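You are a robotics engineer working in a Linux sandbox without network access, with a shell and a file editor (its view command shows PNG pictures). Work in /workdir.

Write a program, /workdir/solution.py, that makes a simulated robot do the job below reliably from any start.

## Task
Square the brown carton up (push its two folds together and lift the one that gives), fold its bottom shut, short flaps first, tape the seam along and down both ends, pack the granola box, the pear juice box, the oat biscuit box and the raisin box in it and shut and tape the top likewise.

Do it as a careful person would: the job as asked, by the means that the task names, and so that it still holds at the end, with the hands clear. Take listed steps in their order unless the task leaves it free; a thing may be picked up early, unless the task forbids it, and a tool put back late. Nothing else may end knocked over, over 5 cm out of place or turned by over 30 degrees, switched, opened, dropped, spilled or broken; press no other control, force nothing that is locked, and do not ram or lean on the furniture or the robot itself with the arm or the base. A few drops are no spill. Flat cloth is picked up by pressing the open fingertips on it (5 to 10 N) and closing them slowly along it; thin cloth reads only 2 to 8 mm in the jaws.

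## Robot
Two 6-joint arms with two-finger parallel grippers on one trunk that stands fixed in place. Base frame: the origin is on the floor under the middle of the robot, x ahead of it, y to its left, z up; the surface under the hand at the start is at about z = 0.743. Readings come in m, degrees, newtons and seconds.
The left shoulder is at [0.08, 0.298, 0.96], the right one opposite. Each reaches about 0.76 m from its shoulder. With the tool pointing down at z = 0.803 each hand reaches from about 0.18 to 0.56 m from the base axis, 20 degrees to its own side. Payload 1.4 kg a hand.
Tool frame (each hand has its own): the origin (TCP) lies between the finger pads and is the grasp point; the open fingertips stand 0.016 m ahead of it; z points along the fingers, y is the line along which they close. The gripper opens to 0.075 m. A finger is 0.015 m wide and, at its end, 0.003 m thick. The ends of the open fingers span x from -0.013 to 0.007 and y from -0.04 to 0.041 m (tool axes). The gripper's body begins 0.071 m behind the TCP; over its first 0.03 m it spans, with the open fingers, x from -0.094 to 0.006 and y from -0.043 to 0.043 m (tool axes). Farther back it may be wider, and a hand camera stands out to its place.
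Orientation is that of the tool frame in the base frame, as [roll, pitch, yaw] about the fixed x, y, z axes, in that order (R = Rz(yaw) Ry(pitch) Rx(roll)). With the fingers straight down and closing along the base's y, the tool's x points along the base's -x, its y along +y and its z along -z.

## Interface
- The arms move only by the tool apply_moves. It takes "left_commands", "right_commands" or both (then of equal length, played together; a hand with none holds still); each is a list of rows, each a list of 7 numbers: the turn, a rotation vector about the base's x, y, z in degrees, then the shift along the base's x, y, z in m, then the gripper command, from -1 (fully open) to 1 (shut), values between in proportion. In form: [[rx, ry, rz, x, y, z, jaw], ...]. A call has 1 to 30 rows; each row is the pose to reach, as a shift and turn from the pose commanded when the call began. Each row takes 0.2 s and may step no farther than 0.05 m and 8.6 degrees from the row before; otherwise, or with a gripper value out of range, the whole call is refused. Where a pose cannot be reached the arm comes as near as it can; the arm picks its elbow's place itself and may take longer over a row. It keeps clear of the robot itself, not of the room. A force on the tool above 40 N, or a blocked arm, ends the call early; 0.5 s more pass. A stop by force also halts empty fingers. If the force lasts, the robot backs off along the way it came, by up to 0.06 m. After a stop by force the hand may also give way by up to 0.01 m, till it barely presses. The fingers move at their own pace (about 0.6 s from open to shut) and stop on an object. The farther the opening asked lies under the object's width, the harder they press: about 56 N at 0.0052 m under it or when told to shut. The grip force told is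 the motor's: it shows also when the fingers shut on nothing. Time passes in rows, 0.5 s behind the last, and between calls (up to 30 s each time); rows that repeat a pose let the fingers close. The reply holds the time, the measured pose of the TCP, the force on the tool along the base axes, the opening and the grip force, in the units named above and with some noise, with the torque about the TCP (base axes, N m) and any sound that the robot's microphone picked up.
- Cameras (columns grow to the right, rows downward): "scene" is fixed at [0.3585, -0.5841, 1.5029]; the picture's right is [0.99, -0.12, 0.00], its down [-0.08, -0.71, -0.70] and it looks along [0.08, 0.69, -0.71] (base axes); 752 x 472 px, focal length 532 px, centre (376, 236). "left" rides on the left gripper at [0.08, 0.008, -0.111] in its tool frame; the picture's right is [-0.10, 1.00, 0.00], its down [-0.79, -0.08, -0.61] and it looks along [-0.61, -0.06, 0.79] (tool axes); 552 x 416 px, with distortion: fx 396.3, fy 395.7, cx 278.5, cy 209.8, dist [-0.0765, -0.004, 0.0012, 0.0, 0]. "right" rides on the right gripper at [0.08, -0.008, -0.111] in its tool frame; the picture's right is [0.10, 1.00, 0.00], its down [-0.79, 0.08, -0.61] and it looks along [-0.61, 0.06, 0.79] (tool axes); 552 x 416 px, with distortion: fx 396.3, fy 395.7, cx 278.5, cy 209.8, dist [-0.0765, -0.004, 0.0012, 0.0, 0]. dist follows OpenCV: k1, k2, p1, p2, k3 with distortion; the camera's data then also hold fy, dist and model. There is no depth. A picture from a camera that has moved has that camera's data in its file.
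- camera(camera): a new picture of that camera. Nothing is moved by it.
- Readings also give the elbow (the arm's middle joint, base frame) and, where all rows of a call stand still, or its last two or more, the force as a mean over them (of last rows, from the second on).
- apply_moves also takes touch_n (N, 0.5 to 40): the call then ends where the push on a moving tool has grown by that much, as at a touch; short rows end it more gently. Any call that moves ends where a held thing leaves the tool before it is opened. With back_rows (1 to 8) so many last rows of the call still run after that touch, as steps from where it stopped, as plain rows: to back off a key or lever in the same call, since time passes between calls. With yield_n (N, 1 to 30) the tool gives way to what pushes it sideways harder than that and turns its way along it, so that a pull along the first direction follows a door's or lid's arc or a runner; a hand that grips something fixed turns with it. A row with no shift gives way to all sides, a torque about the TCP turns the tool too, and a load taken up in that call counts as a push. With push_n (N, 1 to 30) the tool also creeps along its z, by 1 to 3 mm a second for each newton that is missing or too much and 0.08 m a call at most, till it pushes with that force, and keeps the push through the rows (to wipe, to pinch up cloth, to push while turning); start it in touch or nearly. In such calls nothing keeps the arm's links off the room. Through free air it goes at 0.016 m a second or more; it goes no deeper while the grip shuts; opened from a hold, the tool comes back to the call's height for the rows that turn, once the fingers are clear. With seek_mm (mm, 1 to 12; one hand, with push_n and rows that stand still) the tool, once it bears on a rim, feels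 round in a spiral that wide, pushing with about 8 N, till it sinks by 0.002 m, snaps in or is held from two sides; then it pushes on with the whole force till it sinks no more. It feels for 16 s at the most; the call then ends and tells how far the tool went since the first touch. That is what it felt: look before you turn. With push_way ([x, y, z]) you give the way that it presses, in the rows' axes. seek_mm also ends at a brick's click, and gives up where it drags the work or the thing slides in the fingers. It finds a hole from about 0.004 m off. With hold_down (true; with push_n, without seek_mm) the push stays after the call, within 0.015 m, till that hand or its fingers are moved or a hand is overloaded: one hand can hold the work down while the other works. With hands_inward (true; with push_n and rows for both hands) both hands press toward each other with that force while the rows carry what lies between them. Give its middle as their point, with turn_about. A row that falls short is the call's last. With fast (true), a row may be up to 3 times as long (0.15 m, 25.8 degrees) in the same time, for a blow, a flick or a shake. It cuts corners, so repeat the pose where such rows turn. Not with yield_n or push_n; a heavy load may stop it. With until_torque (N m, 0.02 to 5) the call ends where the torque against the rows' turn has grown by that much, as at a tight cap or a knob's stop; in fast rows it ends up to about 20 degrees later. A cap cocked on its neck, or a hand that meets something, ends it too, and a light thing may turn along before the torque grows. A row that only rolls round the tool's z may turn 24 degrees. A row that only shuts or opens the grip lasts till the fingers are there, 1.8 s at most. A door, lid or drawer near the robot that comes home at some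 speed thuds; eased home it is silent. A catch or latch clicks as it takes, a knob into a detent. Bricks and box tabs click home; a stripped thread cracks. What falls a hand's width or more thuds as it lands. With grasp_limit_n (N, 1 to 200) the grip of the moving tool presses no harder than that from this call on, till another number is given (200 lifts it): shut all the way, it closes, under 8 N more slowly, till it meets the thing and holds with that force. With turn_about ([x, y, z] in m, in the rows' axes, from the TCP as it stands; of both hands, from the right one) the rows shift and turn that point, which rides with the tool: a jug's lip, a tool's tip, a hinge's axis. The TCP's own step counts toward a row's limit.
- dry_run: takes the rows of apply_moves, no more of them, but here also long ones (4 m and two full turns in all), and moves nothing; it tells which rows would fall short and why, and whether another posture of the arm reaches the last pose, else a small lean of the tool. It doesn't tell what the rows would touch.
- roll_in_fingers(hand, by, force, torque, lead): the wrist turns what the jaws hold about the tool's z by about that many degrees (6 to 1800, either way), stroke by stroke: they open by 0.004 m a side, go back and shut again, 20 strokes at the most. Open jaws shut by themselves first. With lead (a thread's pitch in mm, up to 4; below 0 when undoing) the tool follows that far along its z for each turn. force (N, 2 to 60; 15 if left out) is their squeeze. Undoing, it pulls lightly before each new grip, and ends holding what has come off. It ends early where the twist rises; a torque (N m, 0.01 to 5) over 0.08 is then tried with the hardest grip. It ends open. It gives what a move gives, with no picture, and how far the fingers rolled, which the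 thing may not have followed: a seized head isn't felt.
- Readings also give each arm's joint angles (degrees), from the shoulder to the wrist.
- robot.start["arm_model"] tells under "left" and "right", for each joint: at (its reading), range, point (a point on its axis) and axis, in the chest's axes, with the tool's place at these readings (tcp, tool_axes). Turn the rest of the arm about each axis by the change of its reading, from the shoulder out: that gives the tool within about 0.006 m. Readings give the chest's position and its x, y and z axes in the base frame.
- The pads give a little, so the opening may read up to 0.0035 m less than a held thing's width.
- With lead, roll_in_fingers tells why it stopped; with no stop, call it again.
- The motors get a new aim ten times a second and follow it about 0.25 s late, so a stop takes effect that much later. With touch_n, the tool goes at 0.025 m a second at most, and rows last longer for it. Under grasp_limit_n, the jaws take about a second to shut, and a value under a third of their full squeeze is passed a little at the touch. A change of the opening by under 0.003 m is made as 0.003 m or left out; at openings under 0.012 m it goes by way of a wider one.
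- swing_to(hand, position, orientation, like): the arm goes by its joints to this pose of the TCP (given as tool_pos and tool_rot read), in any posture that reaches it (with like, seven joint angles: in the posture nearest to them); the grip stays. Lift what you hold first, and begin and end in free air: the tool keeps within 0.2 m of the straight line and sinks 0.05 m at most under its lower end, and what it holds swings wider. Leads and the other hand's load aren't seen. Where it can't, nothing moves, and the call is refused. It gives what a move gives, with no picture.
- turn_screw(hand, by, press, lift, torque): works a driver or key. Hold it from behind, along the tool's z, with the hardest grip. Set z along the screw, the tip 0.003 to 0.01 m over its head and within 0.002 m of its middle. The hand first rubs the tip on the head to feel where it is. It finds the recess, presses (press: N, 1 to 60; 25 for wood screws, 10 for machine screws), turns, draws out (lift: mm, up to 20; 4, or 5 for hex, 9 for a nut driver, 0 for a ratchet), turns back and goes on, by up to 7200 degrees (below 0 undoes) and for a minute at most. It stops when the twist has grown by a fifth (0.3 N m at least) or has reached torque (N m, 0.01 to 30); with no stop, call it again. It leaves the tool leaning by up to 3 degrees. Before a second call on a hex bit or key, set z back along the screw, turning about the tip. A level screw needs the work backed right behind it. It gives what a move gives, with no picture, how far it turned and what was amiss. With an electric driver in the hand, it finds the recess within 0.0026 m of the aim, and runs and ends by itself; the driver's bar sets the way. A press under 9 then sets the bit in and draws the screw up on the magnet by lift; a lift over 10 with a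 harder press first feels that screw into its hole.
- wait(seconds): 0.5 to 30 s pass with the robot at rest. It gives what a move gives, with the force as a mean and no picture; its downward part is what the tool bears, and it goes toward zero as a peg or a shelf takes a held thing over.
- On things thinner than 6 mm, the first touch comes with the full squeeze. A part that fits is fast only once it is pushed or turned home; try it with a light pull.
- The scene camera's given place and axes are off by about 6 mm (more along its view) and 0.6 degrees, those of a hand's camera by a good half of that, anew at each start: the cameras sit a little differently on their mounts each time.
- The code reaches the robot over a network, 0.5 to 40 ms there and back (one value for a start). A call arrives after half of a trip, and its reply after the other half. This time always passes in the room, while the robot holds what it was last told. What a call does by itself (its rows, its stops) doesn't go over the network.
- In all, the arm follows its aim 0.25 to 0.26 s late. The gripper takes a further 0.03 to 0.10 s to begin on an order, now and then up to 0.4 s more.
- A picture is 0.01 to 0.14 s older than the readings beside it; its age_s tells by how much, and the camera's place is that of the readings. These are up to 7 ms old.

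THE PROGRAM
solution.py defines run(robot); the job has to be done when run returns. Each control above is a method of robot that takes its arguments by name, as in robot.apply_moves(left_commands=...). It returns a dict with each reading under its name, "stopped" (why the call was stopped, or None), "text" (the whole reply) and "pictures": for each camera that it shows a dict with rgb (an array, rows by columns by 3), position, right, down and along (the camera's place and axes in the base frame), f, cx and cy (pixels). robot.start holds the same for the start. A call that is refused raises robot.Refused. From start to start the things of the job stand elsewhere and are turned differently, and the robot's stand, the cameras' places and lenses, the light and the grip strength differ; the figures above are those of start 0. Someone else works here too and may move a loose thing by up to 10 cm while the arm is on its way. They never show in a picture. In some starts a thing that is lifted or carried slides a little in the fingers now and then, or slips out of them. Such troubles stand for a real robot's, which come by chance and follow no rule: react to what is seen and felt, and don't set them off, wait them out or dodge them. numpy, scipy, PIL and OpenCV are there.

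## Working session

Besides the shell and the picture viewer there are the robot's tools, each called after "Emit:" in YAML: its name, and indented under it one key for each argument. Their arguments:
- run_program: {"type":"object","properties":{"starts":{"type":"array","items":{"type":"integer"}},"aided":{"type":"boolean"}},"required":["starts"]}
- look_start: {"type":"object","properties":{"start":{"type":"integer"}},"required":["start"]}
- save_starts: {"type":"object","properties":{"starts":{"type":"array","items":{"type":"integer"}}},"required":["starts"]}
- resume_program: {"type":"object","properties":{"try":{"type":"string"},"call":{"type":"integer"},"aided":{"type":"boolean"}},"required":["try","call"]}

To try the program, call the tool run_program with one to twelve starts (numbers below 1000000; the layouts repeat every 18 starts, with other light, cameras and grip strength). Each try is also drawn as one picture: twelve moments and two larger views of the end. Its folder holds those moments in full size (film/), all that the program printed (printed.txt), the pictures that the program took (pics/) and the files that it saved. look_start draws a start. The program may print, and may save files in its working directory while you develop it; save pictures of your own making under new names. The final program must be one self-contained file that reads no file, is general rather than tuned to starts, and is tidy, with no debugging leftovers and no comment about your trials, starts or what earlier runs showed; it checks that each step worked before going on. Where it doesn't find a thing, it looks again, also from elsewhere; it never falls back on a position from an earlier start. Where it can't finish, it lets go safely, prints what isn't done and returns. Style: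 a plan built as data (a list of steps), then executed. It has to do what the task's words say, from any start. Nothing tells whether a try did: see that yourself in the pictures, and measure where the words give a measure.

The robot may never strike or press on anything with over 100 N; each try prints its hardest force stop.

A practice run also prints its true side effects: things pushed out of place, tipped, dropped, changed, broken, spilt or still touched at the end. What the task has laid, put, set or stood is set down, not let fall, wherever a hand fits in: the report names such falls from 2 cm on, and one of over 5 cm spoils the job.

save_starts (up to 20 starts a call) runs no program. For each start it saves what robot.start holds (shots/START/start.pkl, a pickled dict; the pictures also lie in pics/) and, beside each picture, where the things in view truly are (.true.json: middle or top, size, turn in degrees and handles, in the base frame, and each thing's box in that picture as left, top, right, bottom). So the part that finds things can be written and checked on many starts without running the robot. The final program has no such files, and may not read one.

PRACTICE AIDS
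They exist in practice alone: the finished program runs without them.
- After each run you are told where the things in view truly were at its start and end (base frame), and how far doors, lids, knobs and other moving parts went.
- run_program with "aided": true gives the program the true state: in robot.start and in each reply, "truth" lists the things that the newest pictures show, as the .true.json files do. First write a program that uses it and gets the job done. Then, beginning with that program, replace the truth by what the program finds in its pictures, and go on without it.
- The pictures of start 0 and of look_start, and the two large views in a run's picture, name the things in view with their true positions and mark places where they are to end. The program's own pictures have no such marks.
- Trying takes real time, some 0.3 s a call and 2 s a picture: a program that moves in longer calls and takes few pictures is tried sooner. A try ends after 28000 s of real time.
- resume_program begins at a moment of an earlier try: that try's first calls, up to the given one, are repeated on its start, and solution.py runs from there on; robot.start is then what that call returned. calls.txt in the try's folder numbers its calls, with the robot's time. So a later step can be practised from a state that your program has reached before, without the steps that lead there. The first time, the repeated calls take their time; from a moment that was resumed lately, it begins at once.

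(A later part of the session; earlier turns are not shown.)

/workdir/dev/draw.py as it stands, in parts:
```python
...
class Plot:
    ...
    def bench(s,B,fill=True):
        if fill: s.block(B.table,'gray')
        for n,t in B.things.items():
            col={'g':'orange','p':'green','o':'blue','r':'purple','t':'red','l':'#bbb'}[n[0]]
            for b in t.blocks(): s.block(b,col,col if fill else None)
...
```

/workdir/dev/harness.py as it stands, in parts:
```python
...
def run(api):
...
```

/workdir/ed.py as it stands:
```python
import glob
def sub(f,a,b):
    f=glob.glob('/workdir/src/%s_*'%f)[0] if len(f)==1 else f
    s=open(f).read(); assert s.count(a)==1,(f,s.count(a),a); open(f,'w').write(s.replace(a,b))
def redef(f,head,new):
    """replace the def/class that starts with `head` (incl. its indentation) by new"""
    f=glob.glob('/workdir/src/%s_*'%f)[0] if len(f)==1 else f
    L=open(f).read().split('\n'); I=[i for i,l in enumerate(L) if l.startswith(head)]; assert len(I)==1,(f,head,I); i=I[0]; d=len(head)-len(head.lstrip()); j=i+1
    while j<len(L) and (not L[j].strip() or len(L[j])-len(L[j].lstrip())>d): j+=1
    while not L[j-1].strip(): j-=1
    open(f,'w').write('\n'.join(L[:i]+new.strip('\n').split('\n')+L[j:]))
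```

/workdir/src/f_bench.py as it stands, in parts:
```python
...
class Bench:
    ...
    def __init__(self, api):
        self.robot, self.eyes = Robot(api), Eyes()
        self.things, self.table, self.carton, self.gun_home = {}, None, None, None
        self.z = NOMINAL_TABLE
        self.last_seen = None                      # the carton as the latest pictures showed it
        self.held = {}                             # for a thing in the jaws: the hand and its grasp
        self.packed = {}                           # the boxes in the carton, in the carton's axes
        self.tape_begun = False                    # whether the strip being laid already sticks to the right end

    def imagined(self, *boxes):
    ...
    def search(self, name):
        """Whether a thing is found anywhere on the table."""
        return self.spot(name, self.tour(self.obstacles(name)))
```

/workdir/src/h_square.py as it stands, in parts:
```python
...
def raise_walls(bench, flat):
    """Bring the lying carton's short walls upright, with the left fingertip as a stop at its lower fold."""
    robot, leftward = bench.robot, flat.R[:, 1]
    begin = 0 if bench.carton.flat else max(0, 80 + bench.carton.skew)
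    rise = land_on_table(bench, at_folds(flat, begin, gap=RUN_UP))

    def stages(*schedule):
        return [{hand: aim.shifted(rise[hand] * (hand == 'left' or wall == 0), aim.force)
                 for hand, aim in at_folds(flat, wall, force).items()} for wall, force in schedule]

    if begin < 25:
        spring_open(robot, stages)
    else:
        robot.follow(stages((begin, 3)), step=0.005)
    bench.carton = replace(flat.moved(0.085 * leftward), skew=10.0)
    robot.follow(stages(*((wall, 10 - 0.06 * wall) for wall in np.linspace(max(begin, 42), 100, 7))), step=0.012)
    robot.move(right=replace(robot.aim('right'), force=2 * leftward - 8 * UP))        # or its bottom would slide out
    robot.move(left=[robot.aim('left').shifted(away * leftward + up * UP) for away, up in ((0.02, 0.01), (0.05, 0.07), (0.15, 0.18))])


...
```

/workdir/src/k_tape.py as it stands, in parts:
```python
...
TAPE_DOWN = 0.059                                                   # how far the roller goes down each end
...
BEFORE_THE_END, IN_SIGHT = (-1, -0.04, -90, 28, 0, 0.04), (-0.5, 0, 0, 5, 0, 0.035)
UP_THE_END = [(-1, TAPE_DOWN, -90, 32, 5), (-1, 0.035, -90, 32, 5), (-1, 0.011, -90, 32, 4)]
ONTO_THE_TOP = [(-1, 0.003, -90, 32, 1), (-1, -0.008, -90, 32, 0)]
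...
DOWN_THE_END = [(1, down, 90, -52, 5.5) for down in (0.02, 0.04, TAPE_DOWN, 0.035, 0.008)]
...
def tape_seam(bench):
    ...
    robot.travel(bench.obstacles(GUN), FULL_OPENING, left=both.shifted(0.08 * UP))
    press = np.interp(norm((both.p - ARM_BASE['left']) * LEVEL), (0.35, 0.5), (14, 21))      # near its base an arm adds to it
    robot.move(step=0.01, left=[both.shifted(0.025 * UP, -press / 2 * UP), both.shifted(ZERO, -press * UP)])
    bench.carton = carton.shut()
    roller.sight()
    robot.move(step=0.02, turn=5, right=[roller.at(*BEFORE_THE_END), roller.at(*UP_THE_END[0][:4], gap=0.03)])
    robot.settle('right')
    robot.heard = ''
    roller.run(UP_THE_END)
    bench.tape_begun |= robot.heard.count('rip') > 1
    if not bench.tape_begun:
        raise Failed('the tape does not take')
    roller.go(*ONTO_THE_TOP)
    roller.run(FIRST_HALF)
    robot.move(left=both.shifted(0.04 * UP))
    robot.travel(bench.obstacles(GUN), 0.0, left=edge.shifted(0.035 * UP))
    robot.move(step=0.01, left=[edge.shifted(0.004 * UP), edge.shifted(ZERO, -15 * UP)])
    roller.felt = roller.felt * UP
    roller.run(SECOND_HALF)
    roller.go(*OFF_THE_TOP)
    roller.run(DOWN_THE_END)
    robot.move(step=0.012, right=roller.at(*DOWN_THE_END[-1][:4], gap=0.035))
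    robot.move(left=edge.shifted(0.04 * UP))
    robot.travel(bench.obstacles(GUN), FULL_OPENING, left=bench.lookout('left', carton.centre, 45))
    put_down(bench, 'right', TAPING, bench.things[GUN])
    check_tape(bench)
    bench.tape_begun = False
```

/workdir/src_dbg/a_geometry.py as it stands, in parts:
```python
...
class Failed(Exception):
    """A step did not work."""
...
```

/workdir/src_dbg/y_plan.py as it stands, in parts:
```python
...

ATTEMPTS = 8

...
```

View /workdir/runs/109_start36/film.png

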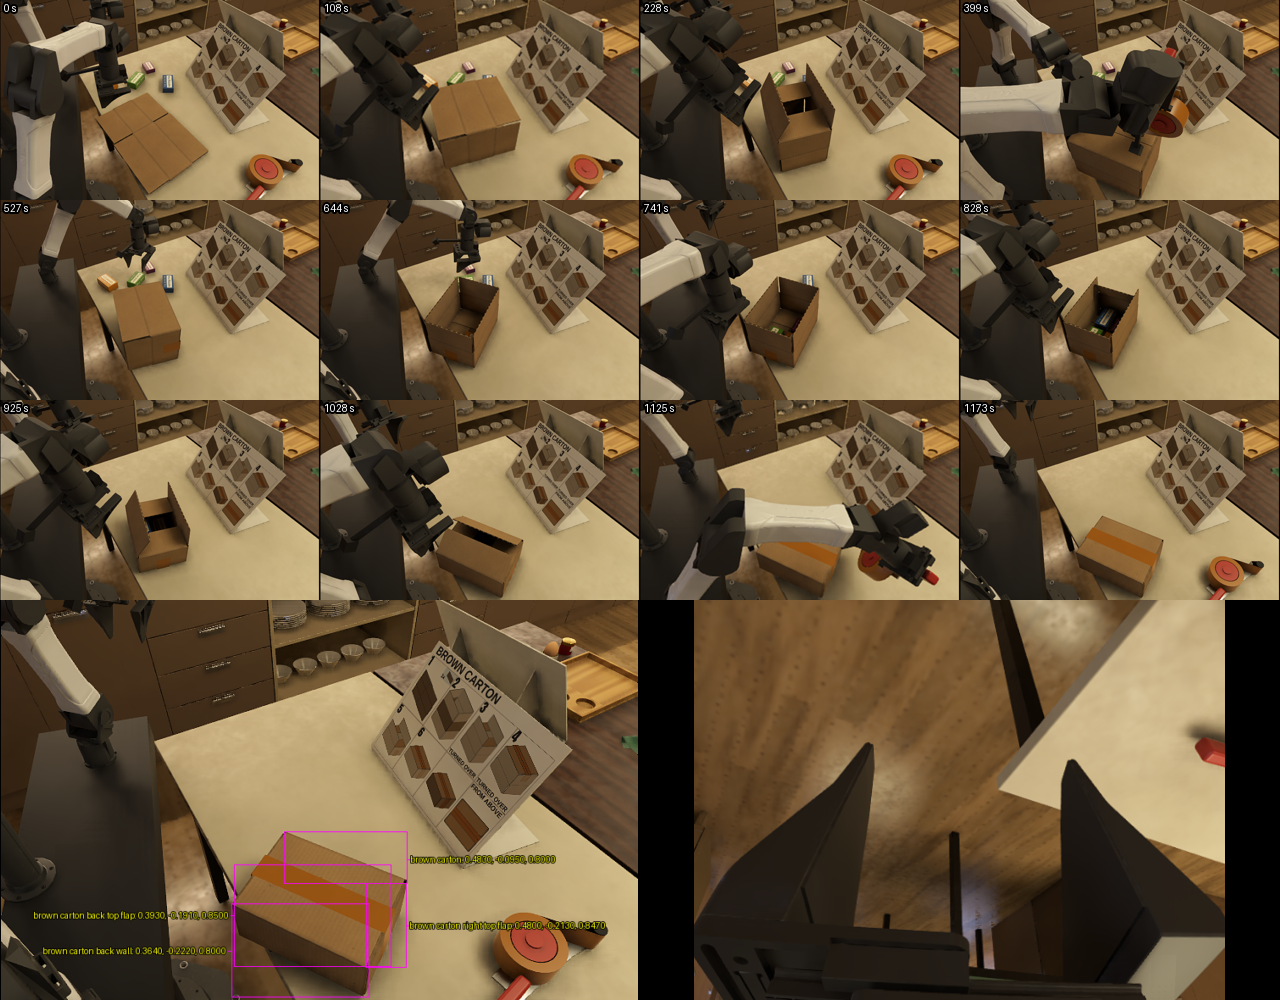

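```bash
cd /workdir; python3 - <<'E'
exec(open('ed.py').read())
sub('k',"UP_THE_END = [(-1, TAPE_DOWN, -90, 32, 5), (-1, 0.035, -90, 32, 5),","UP_THE_END = [(-1, TAPE_DOWN, -90, 32, 5), (-1, 0.03, -90, 32, 5),")
sub('k',"""    roller.run(UP_THE_END)
    bench.tape_begun |= robot.heard.count('rip') > 1
    if not bench.tape_begun:
        raise Failed('the tape does not take')
""","""    roller.run(UP_THE_END[:2])
    if robot.heard.rfind('rip') <= robot.heard.rfind('snap'):
        raise Failed('the tape does not take')
    robot.heard = ''
    roller.run(UP_THE_END[2:])
""")
sub('k',"""    roller.run(DOWN_THE_END)
""","""    roller.run(DOWN_THE_END[:1])
    torn = 'snap' in robot.heard
    roller.run(DOWN_THE_END[1:])
""")
sub('k',"""    bench.tape_begun = False
""","""    if torn:
        raise Failed('the tape has torn on the way')
""")
sub('f',"""        self.tape_begun = False                    # whether the strip being laid already sticks to the right end
""","")
sub('h',"if begin < 25:","if begin < 5:")
sub('y',"ATTEMPTS = 8","ATTEMPTS = 10")
E
sed -n 205,229p src/d_things.py; cat dev/spots.py | head -30; grep -h "spot" runs/109*/out.txt | awk '{print $2}' | sort | uniq -c; grep "spot True" runs/109*/out.txt | python3 -c "
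import sys,re
for l in sys.stdin:
    m=re.search(r'True (....) (-?\d+),(-?\d+),(-?\d+)',l)
    if m and (max(abs(int(m[2])),abs(int(m[3])))>12 or abs(int(m[4]))>6): print(l.strip()[5:])"
```

```text
        def misses(x):
            places, errors = split(x)
            off = np.array([(views[i].project(places[name] + 0.02 * UP, errors[i]) - pixel) / (4 if whole else 20)
                            for i, name, pixel, whole in sightings]).ravel()
            return np.r_[off / (1 + off ** 2 / 4) ** 0.35, x[:doubt.shape[1]]]

        start = np.r_[np.zeros(doubt.shape[1]), np.ravel(first)]
        return split(optimize.least_squares(misses, start, x_scale='jac', max_nfev=15).x)

    def fit_things(self, views, things, spread=(0.01, 4.0), rise=0.001, shared=0.0):
        """Things moved to where their edges are seen; they rise or sink together."""
        def moved(x):
            return [Thing(t.name, t.place + vec(dx, dy, x[0]), t.yaw + turn)
                    for t, (dx, dy, turn) in zip(things, x[1:].reshape(-1, 3))]

        fit = fit_model(views, lambda x: np.concatenate([t.panels() for t in moved(x)]), np.zeros(1 + 3 * len(things)),
                        [rise] + [spread[0], spread[0], spread[1]] * len(things), self.doubt(views, shared),
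                        lambda tones: ~looks_like('table', np.maximum(tones, (-0.4, -9, -9))))
        return moved(fit.values), fit

    def best_of(self, views, guesses, spread):
        results = [self.fit_things(views, [guess], spread) for guess in guesses]
        things, fit = max(results, key=lambda result: result[1].evidence * result[1].support)
        return things[0], fit

exec(open('dev/st.py').read()); exec(open('dev/ov.py').read())
CAMAX=np.array([[-0.10, -0.79, -0.61], [1.0, -0.08, -0.06], [0.0, -0.61, 0.79]])
def q_of(h,j):
    st=_ST; R0=Rotation.from_euler('xyz',st[h+'_tool_rot'],degrees=True).as_matrix(); ax=lambda j:np.array([j[k] for k in ('right','down','along')],float).T; j0=st['pictures'][h]
    A=CAMAX*(vec(1, SIDE[h], 1)[:, None] * vec(SIDE[h], 1, 1)); U,_,W=np.linalg.svd(ax(j)@A.T); R=U@W
    return inverse(h,vec(*j['position'])-R@vec(.08,.008*SIDE[h],-.111),R)[0]
_ST=pickle.load(open('shots/0/start.pkl','rb'))
def raw_view(d,i):
    p,j,f=pic_of(d,i); m=p[3]; v=View(p[0],j,m['balls'],(m['read'] if 'read' in m else q_of(p[0],j)) if p[0] in SIDE else None,m['op']); v.rgb=j['rgb']; v.truth=p[2]; v.meta=m; v.t=p[1]; v.j=j; return v
def view_of(d,i,eyes=None):
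    v=raw_view(d,i); m=v.meta
    if eyes: v.tones-=eyes.white[v.camera]; eyes.adjust(v)
    else: v.tones-=m['white']; v.correct(m['error'])
    return v
def true_thing(T,name,z):
    x=T[{GUN:'red tape gun'}.get(name,name)]; return Thing(name,vec(*x['centre'][:2],z),x['yaw'])
def draw(v,sets,scale=1):
    im=Image.fromarray(v.rgb).point(lambda x:255*(x/255)**.8); im=im.resize((im.width*scale,im.height*scale)); D=ImageDraw.Draw(im)
    for P,c in sets:
        for q in v.project(P): D.polygon([tuple((u+.5)*scale) for u in q],outline=c)
    return im
      6 False
    328 True
109_start38/out.txt:   spot True tape 19,2,1 | z -2
109_start38/out.txt:   spot True tape 17,1,0 | z -2
109_start38/out.txt:   spot True tape 15,2,1 | z -9
109_start41/out.txt:   spot True oat  4,13,1 | z -8
109_start41/out.txt:   spot True oat  6,30,1 | z -8
109_start44/out.txt:   spot True tape 26,58,130 | z 2
109_start50/out.txt:   spot True tape -155,-97,179 | z 0
109_start50/out.txt:   spot True tape 13,4,0 | z -7
```

```bash
cd /workdir && ls && wc -l src/*.py
```

```text
crop.py
dev
ed.py
lay.py
lg.sh
mk.py
mont.py
old
out.sh
pics
pv.py
runs
sc.py
shots
show.sh
solution.py
src
src_dbg
src_pre_cal
start0
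sum.py
v
   118 src/a_geometry.py
   398 src/b_arm.py
   199 src/c_view.py
   275 src/d_things.py
   114 src/e_carton.py
   145 src/f_bench.py
   107 src/g_shift.py
   169 src/h_square.py
   198 src/i_fold.py
   131 src/j_handle.py
   234 src/k_tape.py
   122 src/l_boxes.py
    72 src/m_station.py
   133 src/n_pack.py
    99 src/y_plan.py
  2514 total
```

```bash
cd /workdir && cat src/d_things.py
```

```text
# ---------------------------------------------------------------- the things and how they look

LENGTH, WIDTH, HEIGHT, FLAP = 0.244, 0.174, 0.101, 0.085     # the carton, between its creases
CARD = 0.0035
TABLE_SIZE = vec(0.7, 1.2, 0.2)
FLAT, GUN, LEAFLET = 'flat carton', 'tape gun', 'leaflet'
BOXES = ['granola box', 'pear juice box', 'oat biscuit box', 'raisin box']
SIZE = {'granola box': vec(0.095, 0.055, 0.036), 'pear juice box': vec(0.09, 0.05, 0.036),
        'oat biscuit box': vec(0.10, 0.052, 0.03), 'raisin box': vec(0.07, 0.048, 0.024),
        FLAT: vec(0.41, 0.27, 0.013), GUN: vec(0.307, 0.125, 0.058), LEAFLET: vec(0.42, 0.193, 0.265)}
# Parts of the gun as it lies on its side: x runs from the handle to the head, y toward the roll.
HANDLE, HANDLE_SIZE = vec(-0.09, -0.0185, 0.029), vec(0.125, 0.022, 0.026)
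ROLL, ROLL_RADIUS, HUB_RADIUS = vec(0.032, 0.0075, 0.029), 0.055, 0.037
ROLLER, ROLLER_RADIUS = vec(0.141, -0.05, 0.029), 0.0125
# Lowest and highest tones, measured from the tone of the table.
COLOUR = {'table': [(-0.45, -0.06, -0.075), (0.3, 0.075, 0.1)],
          'card': [(-1.9, 0.08, 0.05), (0.0, 0.36, 0.5)],
          FLAT: [(-0.85, 0.11, 0.12), (-0.1, 0.27, 0.38)],
          GUN: [(-2, 0.29, -0.16), (0.3, 2, 0.15)],
          'granola box': [(-2, 0.2, 0.66), (0.3, 0.6, 2)],
          'pear juice box': [(-2, -1, 0.1), (0.3, -0.16, 2)],
          'oat biscuit box': [(-2, -1, -1), (0.3, -0.15, -0.32)],
          'raisin box': [(-2, 0.22, -1.2), (0.3, 1.2, -0.24)]}


def looks_like(name, tones):
    low, high = COLOUR[name]
    return np.all((tones > low) & (tones < high), axis=-1)


def cuboid(block):
    """The top and the four sides of a block."""
    x, y, z = (block.R * block.size).T
    low = block.centre - (x + y + z) / 2
    return np.array([panel(low + z, x, y), panel(low, x, z), panel(low, y, z), panel(low + y, x, z), panel(low + x, y, z)])


def rim(centre, radius):
    """A level circle, made of narrow panels."""
    corners = [centre + 1.01 * radius * Rz(a)[:, 0] for a in np.linspace(0, 360, 17)]
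    return np.array([panel(a, b - a, 0.0005 * np.cross(UP, unit(b - a))) for a, b in zip(corners, corners[1:])])


@dataclass
class Thing:
    """Something that lies on the table; place is the middle of its underside."""
    name: str
    place: np.ndarray
    yaw: float

    def at(self, local):
        return self.place + local @ Rz(self.yaw).T

    def blocks(self):
        size, R = SIZE[self.name], Rz(self.yaw)
        if self.name == GUN:
            return [Block(self.at(HANDLE), R, HANDLE_SIZE), Block(self.at(ROLL), R, vec(0.1, 0.1, 0.058)),
                    Block(self.at(ROLLER + vec(-0.025, 0.015, 0)), R, vec(0.075, 0.055, 0.058))]
        if self.name == LEAFLET:
            return [Block(self.at(vec(0, -0.02, 0.13)), R @ Rx(-30), vec(0.42, 0.01, 0.305)),
                    Block(self.at(vec(0, 0.04, 0.07)), R, vec(0.36, 0.11, 0.14))]
        return [Block(self.at(UP * size / 2), R, size)]

    def panels(self):
        if self.name == FLAT:
            return self.at(np.array([panel(vec(-0.205, -0.132, 0.007), vec(0.166, 0, 0.005), 0.264 * EY),
                                     panel(vec(-0.033, -0.1355, 0.013), 0.236 * EX, 0.271 * EY)]))
        if self.name == LEAFLET:
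            return self.at(panel(vec(-0.21, -0.0965, 0.003), 0.42 * EX, vec(0, 0.153, 0.26)))[None]
        if self.name == GUN:
            rims = [rim(self.at(ROLL + 0.025 * UP), radius) for radius in (ROLL_RADIUS, HUB_RADIUS)]
            return np.concatenate([cuboid(self.blocks()[0]), *rims])
        return cuboid(self.blocks()[0])

    def covers(self, points, margin=0.0):
        """Which points of the plan lie on the thing's coloured parts."""
        local = ((points - self.place) @ Rz(self.yaw))[..., :2]
        if self.name == GUN:
            return (np.all(np.abs(local - HANDLE[:2]) < HANDLE_SIZE[:2] / 2 + 0.005 + margin, axis=-1)
                    | (np.linalg.norm(local - ROLL[:2], axis=-1) < HUB_RADIUS + margin))
        return np.all(np.abs(local) < SIZE[self.name][:2] / 2 + margin, axis=-1)


CELL = 0.005
GRID = np.stack(np.meshgrid(np.arange(-0.1, 1.15, CELL), np.arange(-1.0, 0.9, CELL), 0.0, indexing='ij'), axis=-1)[:, :, 0]


def top_view(views, name, z):
    """For each cell of the plan at height z, the share of the views that see a colour there, and their number."""
    cells = GRID + z * UP
    votes, count = np.zeros((2, *GRID.shape[:2]), np.float32)
    for view in views:
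        shown = view.shows(cells)
        votes += shown * looks_like(name, sample(view.tones, view.project(cells)))
        count += shown
    return votes / np.maximum(count, 1), count


def best_overlay(name, inside, around, z, yaws):
    """The thing laid where its outline best separates the map `inside` from the map `around`."""
    half = int(np.linalg.norm(SIZE[name][:2]) / 2 / CELL) + 6
    local = GRID[:2 * half + 1, :2 * half + 1] - GRID[half, half]
    results = []
    for yaw in yaws:
        thing = Thing(name, ZERO, yaw)
        body = thing.covers(local)
        border = thing.covers(local, 0.025) & ~body
        score = (cv2.filter2D(inside, -1, np.float32(body / body.sum() - 0.5 * border / border.sum()))
                 + cv2.filter2D(around, -1, np.float32(0.5 * border / border.sum() - 0.5 * body / body.sum())))
        results.append((score.max(), Thing(name, GRID.reshape(-1, 3)[score.argmax()] + z * UP, yaw)))
    return max(results, key=lambda result: result[0])


def gun_overlay(views, z):
    return best_overlay(GUN, top_view(views, GUN, z + 0.047)[0], top_view(views, 'table', z + 0.047)[0], z, range(0, 360, 6))


def table_top(evidence, z):
    """The table's outline, laid where it holds the most evidence of being table."""
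    marks, results = np.arange(-1.5, 1.5, 0.01), []
    for yaw in range(-50, 51):
        plan = np.histogram2d(*(GRID.reshape(-1, 3) @ Rz(yaw)).T[:2], marks, weights=evidence.ravel())[0]
        held = cv2.blur(plan, [round(100 * side) for side in TABLE_SIZE[1::-1]])
        middle = vec(*marks[list(np.unravel_index(held.argmax(), held.shape))], z - TABLE_SIZE[2] / 2)
        results.append((held.max(), Block(Rz(yaw) @ middle, Rz(yaw), TABLE_SIZE)))
    return max(results, key=lambda result: result[0])[1]


def patches(view, name, z):
    """Patches of a box's colour that lie on the table: (area, pixel, whether all of it is in view), largest first."""
    mask = cv2.morphologyEx(np.uint8(looks_like(name, view.tones)) * view.free, cv2.MORPH_OPEN, np.ones((2, 2)))
    count, labels = cv2.connectedComponents(cv2.dilate(mask, np.ones((11, 11))))
    found, table = [], looks_like('table', view.tones)
    for label in np.argsort(-np.bincount(labels[mask > 0], minlength=count))[:min(count - 1, 6)]:
        hull = cv2.convexHull(np.argwhere((labels == label) & (mask > 0))[:, ::-1])[:, 0]
        ground = view.at_height(hull, z)
        area = cv2.contourArea(np.float32(ground[:, :2]))
        ring = ground.mean(axis=0) + np.array([Rz(a)[:, 0] for a in range(0, 360, 10)]) * 0.085
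        on_table = sample(np.uint8(table), view.project(ring)[None])[0][view.shows(ring)]
        if 0.0006 < area < 0.016 and on_table.sum() > 0.25 * len(on_table) and ground[:, 0].mean() < 0.95:
            whole = view.shows(view.at_height(hull + 3 * np.sign(hull - hull.mean(axis=0)), z)).all()
            found.append((area, (hull.min(axis=0) + hull.max(axis=0)) / 2, whole))
    return sorted(found, key=lambda patch: -patch[0])


# Standard deviations of a camera's faults: the turn and the shift of its mount, and the offsets of its arm's joints.
FAULTS = {'scene': np.repeat((0.45, 0.0045, 0, 0), 3),
          **dict.fromkeys(SIDE, np.r_[np.repeat((0.25, 0.003), 3), 0.45, 0.8, 0.5, 3, 1.5, 3])}


class Eyes:
    """The three cameras, with what has been learnt of their colour cast and their faults."""

    def __init__(self):
        self.white = {camera: np.zeros(3, np.float32) for camera in FAULTS}
        self.faults = dict.fromkeys(FAULTS, np.r_[np.zeros(6), SAG])

    def adjust(self, view):
        view.place, view.axes = view.given
        view.correct(view.error_from(self.faults[view.camera]))

    def doubt(self, views, shared=0.0):
        """Each view's pose is a little off on its own; `shared` adds a share of the faults that a camera has in all views."""
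        own = [np.repeat((0.7, 0.003) if view.camera in SIDE else (0.15, 0.002), 3) for view in views]
        columns = [np.diag(np.concatenate(own)) * (0.4 if shared else 1)]
        for camera, faults in self.faults.items() if shared else ():
            errors = np.array([[view.error_from(faults + nudge) if view.camera == camera else np.zeros(6) for view in views]
                               for nudge in (0, *np.diag(FAULTS[camera]) / 10)])
            columns.append(10 * shared * (errors[1:] - errors[0]).reshape(12, -1).T)
        return np.hstack(columns)

    def learn_faults(self, views, errors, shared):
        """Put down to the cameras' faults what the errors of their views have in common."""
        unknown = np.linalg.pinv(self.doubt(views, shared)) @ errors.ravel()
        for camera, share in zip(FAULTS, unknown[errors.size:].reshape(-1, 12)):
            self.faults[camera] = self.faults[camera] + shared * FAULTS[camera] * share
        for view in views:
            self.adjust(view)

    def learn_white(self, views, z):
        cells = GRID[80:170:2, 100:260:2].reshape(-1, 3) + z * UP
        for camera in self.white:
            tones = np.vstack([sample(view.tones, view.project(cells)[None])[0][view.shows(cells)]
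                               for view in views if view.camera == camera])
            if len(tones) > 100:
                low, high = np.percentile(tones[:, 0], (78, 96))
                self.white[camera] = np.median(tones[(tones[:, 0] >= low) & (tones[:, 0] <= high)], axis=0)
        for view in views:
            view.tones -= self.white[view.camera]

    def align_on_boxes(self, views, z):
        """Rough places of the boxes, and rough errors of the views, from the middles of their colours."""
        sightings = [(i, name, *found[0][1:]) for i, view in enumerate(views) for name in BOXES
                     if (found := patches(view, name, z + 0.02))]
        names = [name for name in BOXES if any(s[1] == name for s in sightings)]
        first = [np.median([views[i].at_height(pixel, z + 0.02)[:2] for i, n, pixel, _ in sightings if n == name], axis=0)
                 for name in names]
        doubt = self.doubt(views, 1.0)

        def split(x):
            return (dict(zip(names, np.c_[x[doubt.shape[1]:].reshape(-1, 2), [z] * len(names)])),
                    (doubt @ x[:doubt.shape[1]]).reshape(-1, 6))

        def misses(x):
            places, errors = split(x)
            off = np.array([(views[i].project(places[name] + 0.02 * UP, errors[i]) - pixel) / (4 if whole else 20)
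                            for i, name, pixel, whole in sightings]).ravel()
            return np.r_[off / (1 + off ** 2 / 4) ** 0.35, x[:doubt.shape[1]]]

        start = np.r_[np.zeros(doubt.shape[1]), np.ravel(first)]
        return split(optimize.least_squares(misses, start, x_scale='jac', max_nfev=15).x)

    def fit_things(self, views, things, spread=(0.01, 4.0), rise=0.001, shared=0.0):
        """Things moved to where their edges are seen; they rise or sink together."""
        def moved(x):
            return [Thing(t.name, t.place + vec(dx, dy, x[0]), t.yaw + turn)
                    for t, (dx, dy, turn) in zip(things, x[1:].reshape(-1, 3))]

        fit = fit_model(views, lambda x: np.concatenate([t.panels() for t in moved(x)]), np.zeros(1 + 3 * len(things)),
                        [rise] + [spread[0], spread[0], spread[1]] * len(things), self.doubt(views, shared),
                        lambda tones: ~looks_like('table', np.maximum(tones, (-0.4, -9, -9))))
        return moved(fit.values), fit

    def best_of(self, views, guesses, spread):
        results = [self.fit_things(views, [guess], spread) for guess in guesses]
        things, fit = max(results, key=lambda result: result[1].evidence * result[1].support)
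        return things[0], fit

    def locate(self, views, name, z, *guesses):
        """A box or the gun, found by its colour and fitted by its edges; None where it is not seen."""
        if name == GUN:
            guesses += gun_overlay(views, z)[1:]
        else:
            seen = [view.at_height(pixel, z + 0.02) for view in views for _, pixel, _ in patches(view, name, z + 0.02)[:2]]
            places = [p for i, p in enumerate(seen) if all(norm(p - earlier) > 0.012 for earlier in seen[:i])]
            guesses += tuple(Thing(name, p - 0.02 * UP, yaw) for p in places for yaw in range(0, 180, 30))
        if guesses:
            thing, fit = self.best_of(views, guesses, (0.008, 8))
            if fit.support > 0.57 and fit.evidence > 5:
                return thing
        return None

    def survey(self, views, z):
        """Everything on the table, and the table's outline; learns the cameras' errors on the way."""
        self.learn_white(views, z)
        places, rough = self.align_on_boxes(views, z)
        self.learn_faults(views, rough, 1.0)
        for shared in (0.6, 0.4):
            things = []
            for name, place in places.items():
                if near := sorted((v for v in views if v.shows(place)), key=lambda v: norm(v.place - place))[:4]:
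                    guesses = [Thing(name, place * LEVEL + z * UP, yaw) for yaw in range(0, 180, 30)]
                    things.append(self.best_of(near, guesses, (0.008, 10))[0])
            card, bare = top_view(views, FLAT, z + 0.01)[0], top_view(views, 'table', z)[0]
            score, flat = best_overlay(FLAT, card, bare, z, range(-160, 20, 4))
            if score > 0.5:
                things.append(self.best_of(views, [flat, replace(flat, yaw=flat.yaw + 180)], (0.01, 3))[0])
            if not things:
                return {}, None
            things, fit = self.fit_things(views, things, (0.008, 3), 0.008, shared)
            self.learn_faults(views, fit.errors, shared)
            z = things[0].place[2]
        bare, seen = top_view(views, 'table', z)
        score, gun = gun_overlay(views, z)
        if score > 0.58:
            things.append(self.best_of(views, [gun], (0.008, 5))[0])
        known = np.any([thing.covers(GRID, 0.0 if thing.name == FLAT else 0.03) for thing in things], axis=0)
        table = table_top(np.where(known, 0.3, (2 * bare - 1) * np.minimum(seen, 2) / 2), z)
        strange = np.float32((1 - bare) * (seen > 0) * ~known * (table.distance(GRID + table.centre * UP) < -0.015))
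        score, leaflet = best_overlay(LEAFLET, strange, bare, z, heading(table.R[:, 0]) - vec(82, 90, 98))
        if score > 0.2:
            guesses = [replace(leaflet, place=leaflet.at(vec(x, y, 0))) for x in (-0.06, 0, 0.06) for y in (-0.04, 0)]
            things.append(self.best_of(views, guesses, (0.02, 5))[0])
        return {thing.name: thing for thing in things}, table
```

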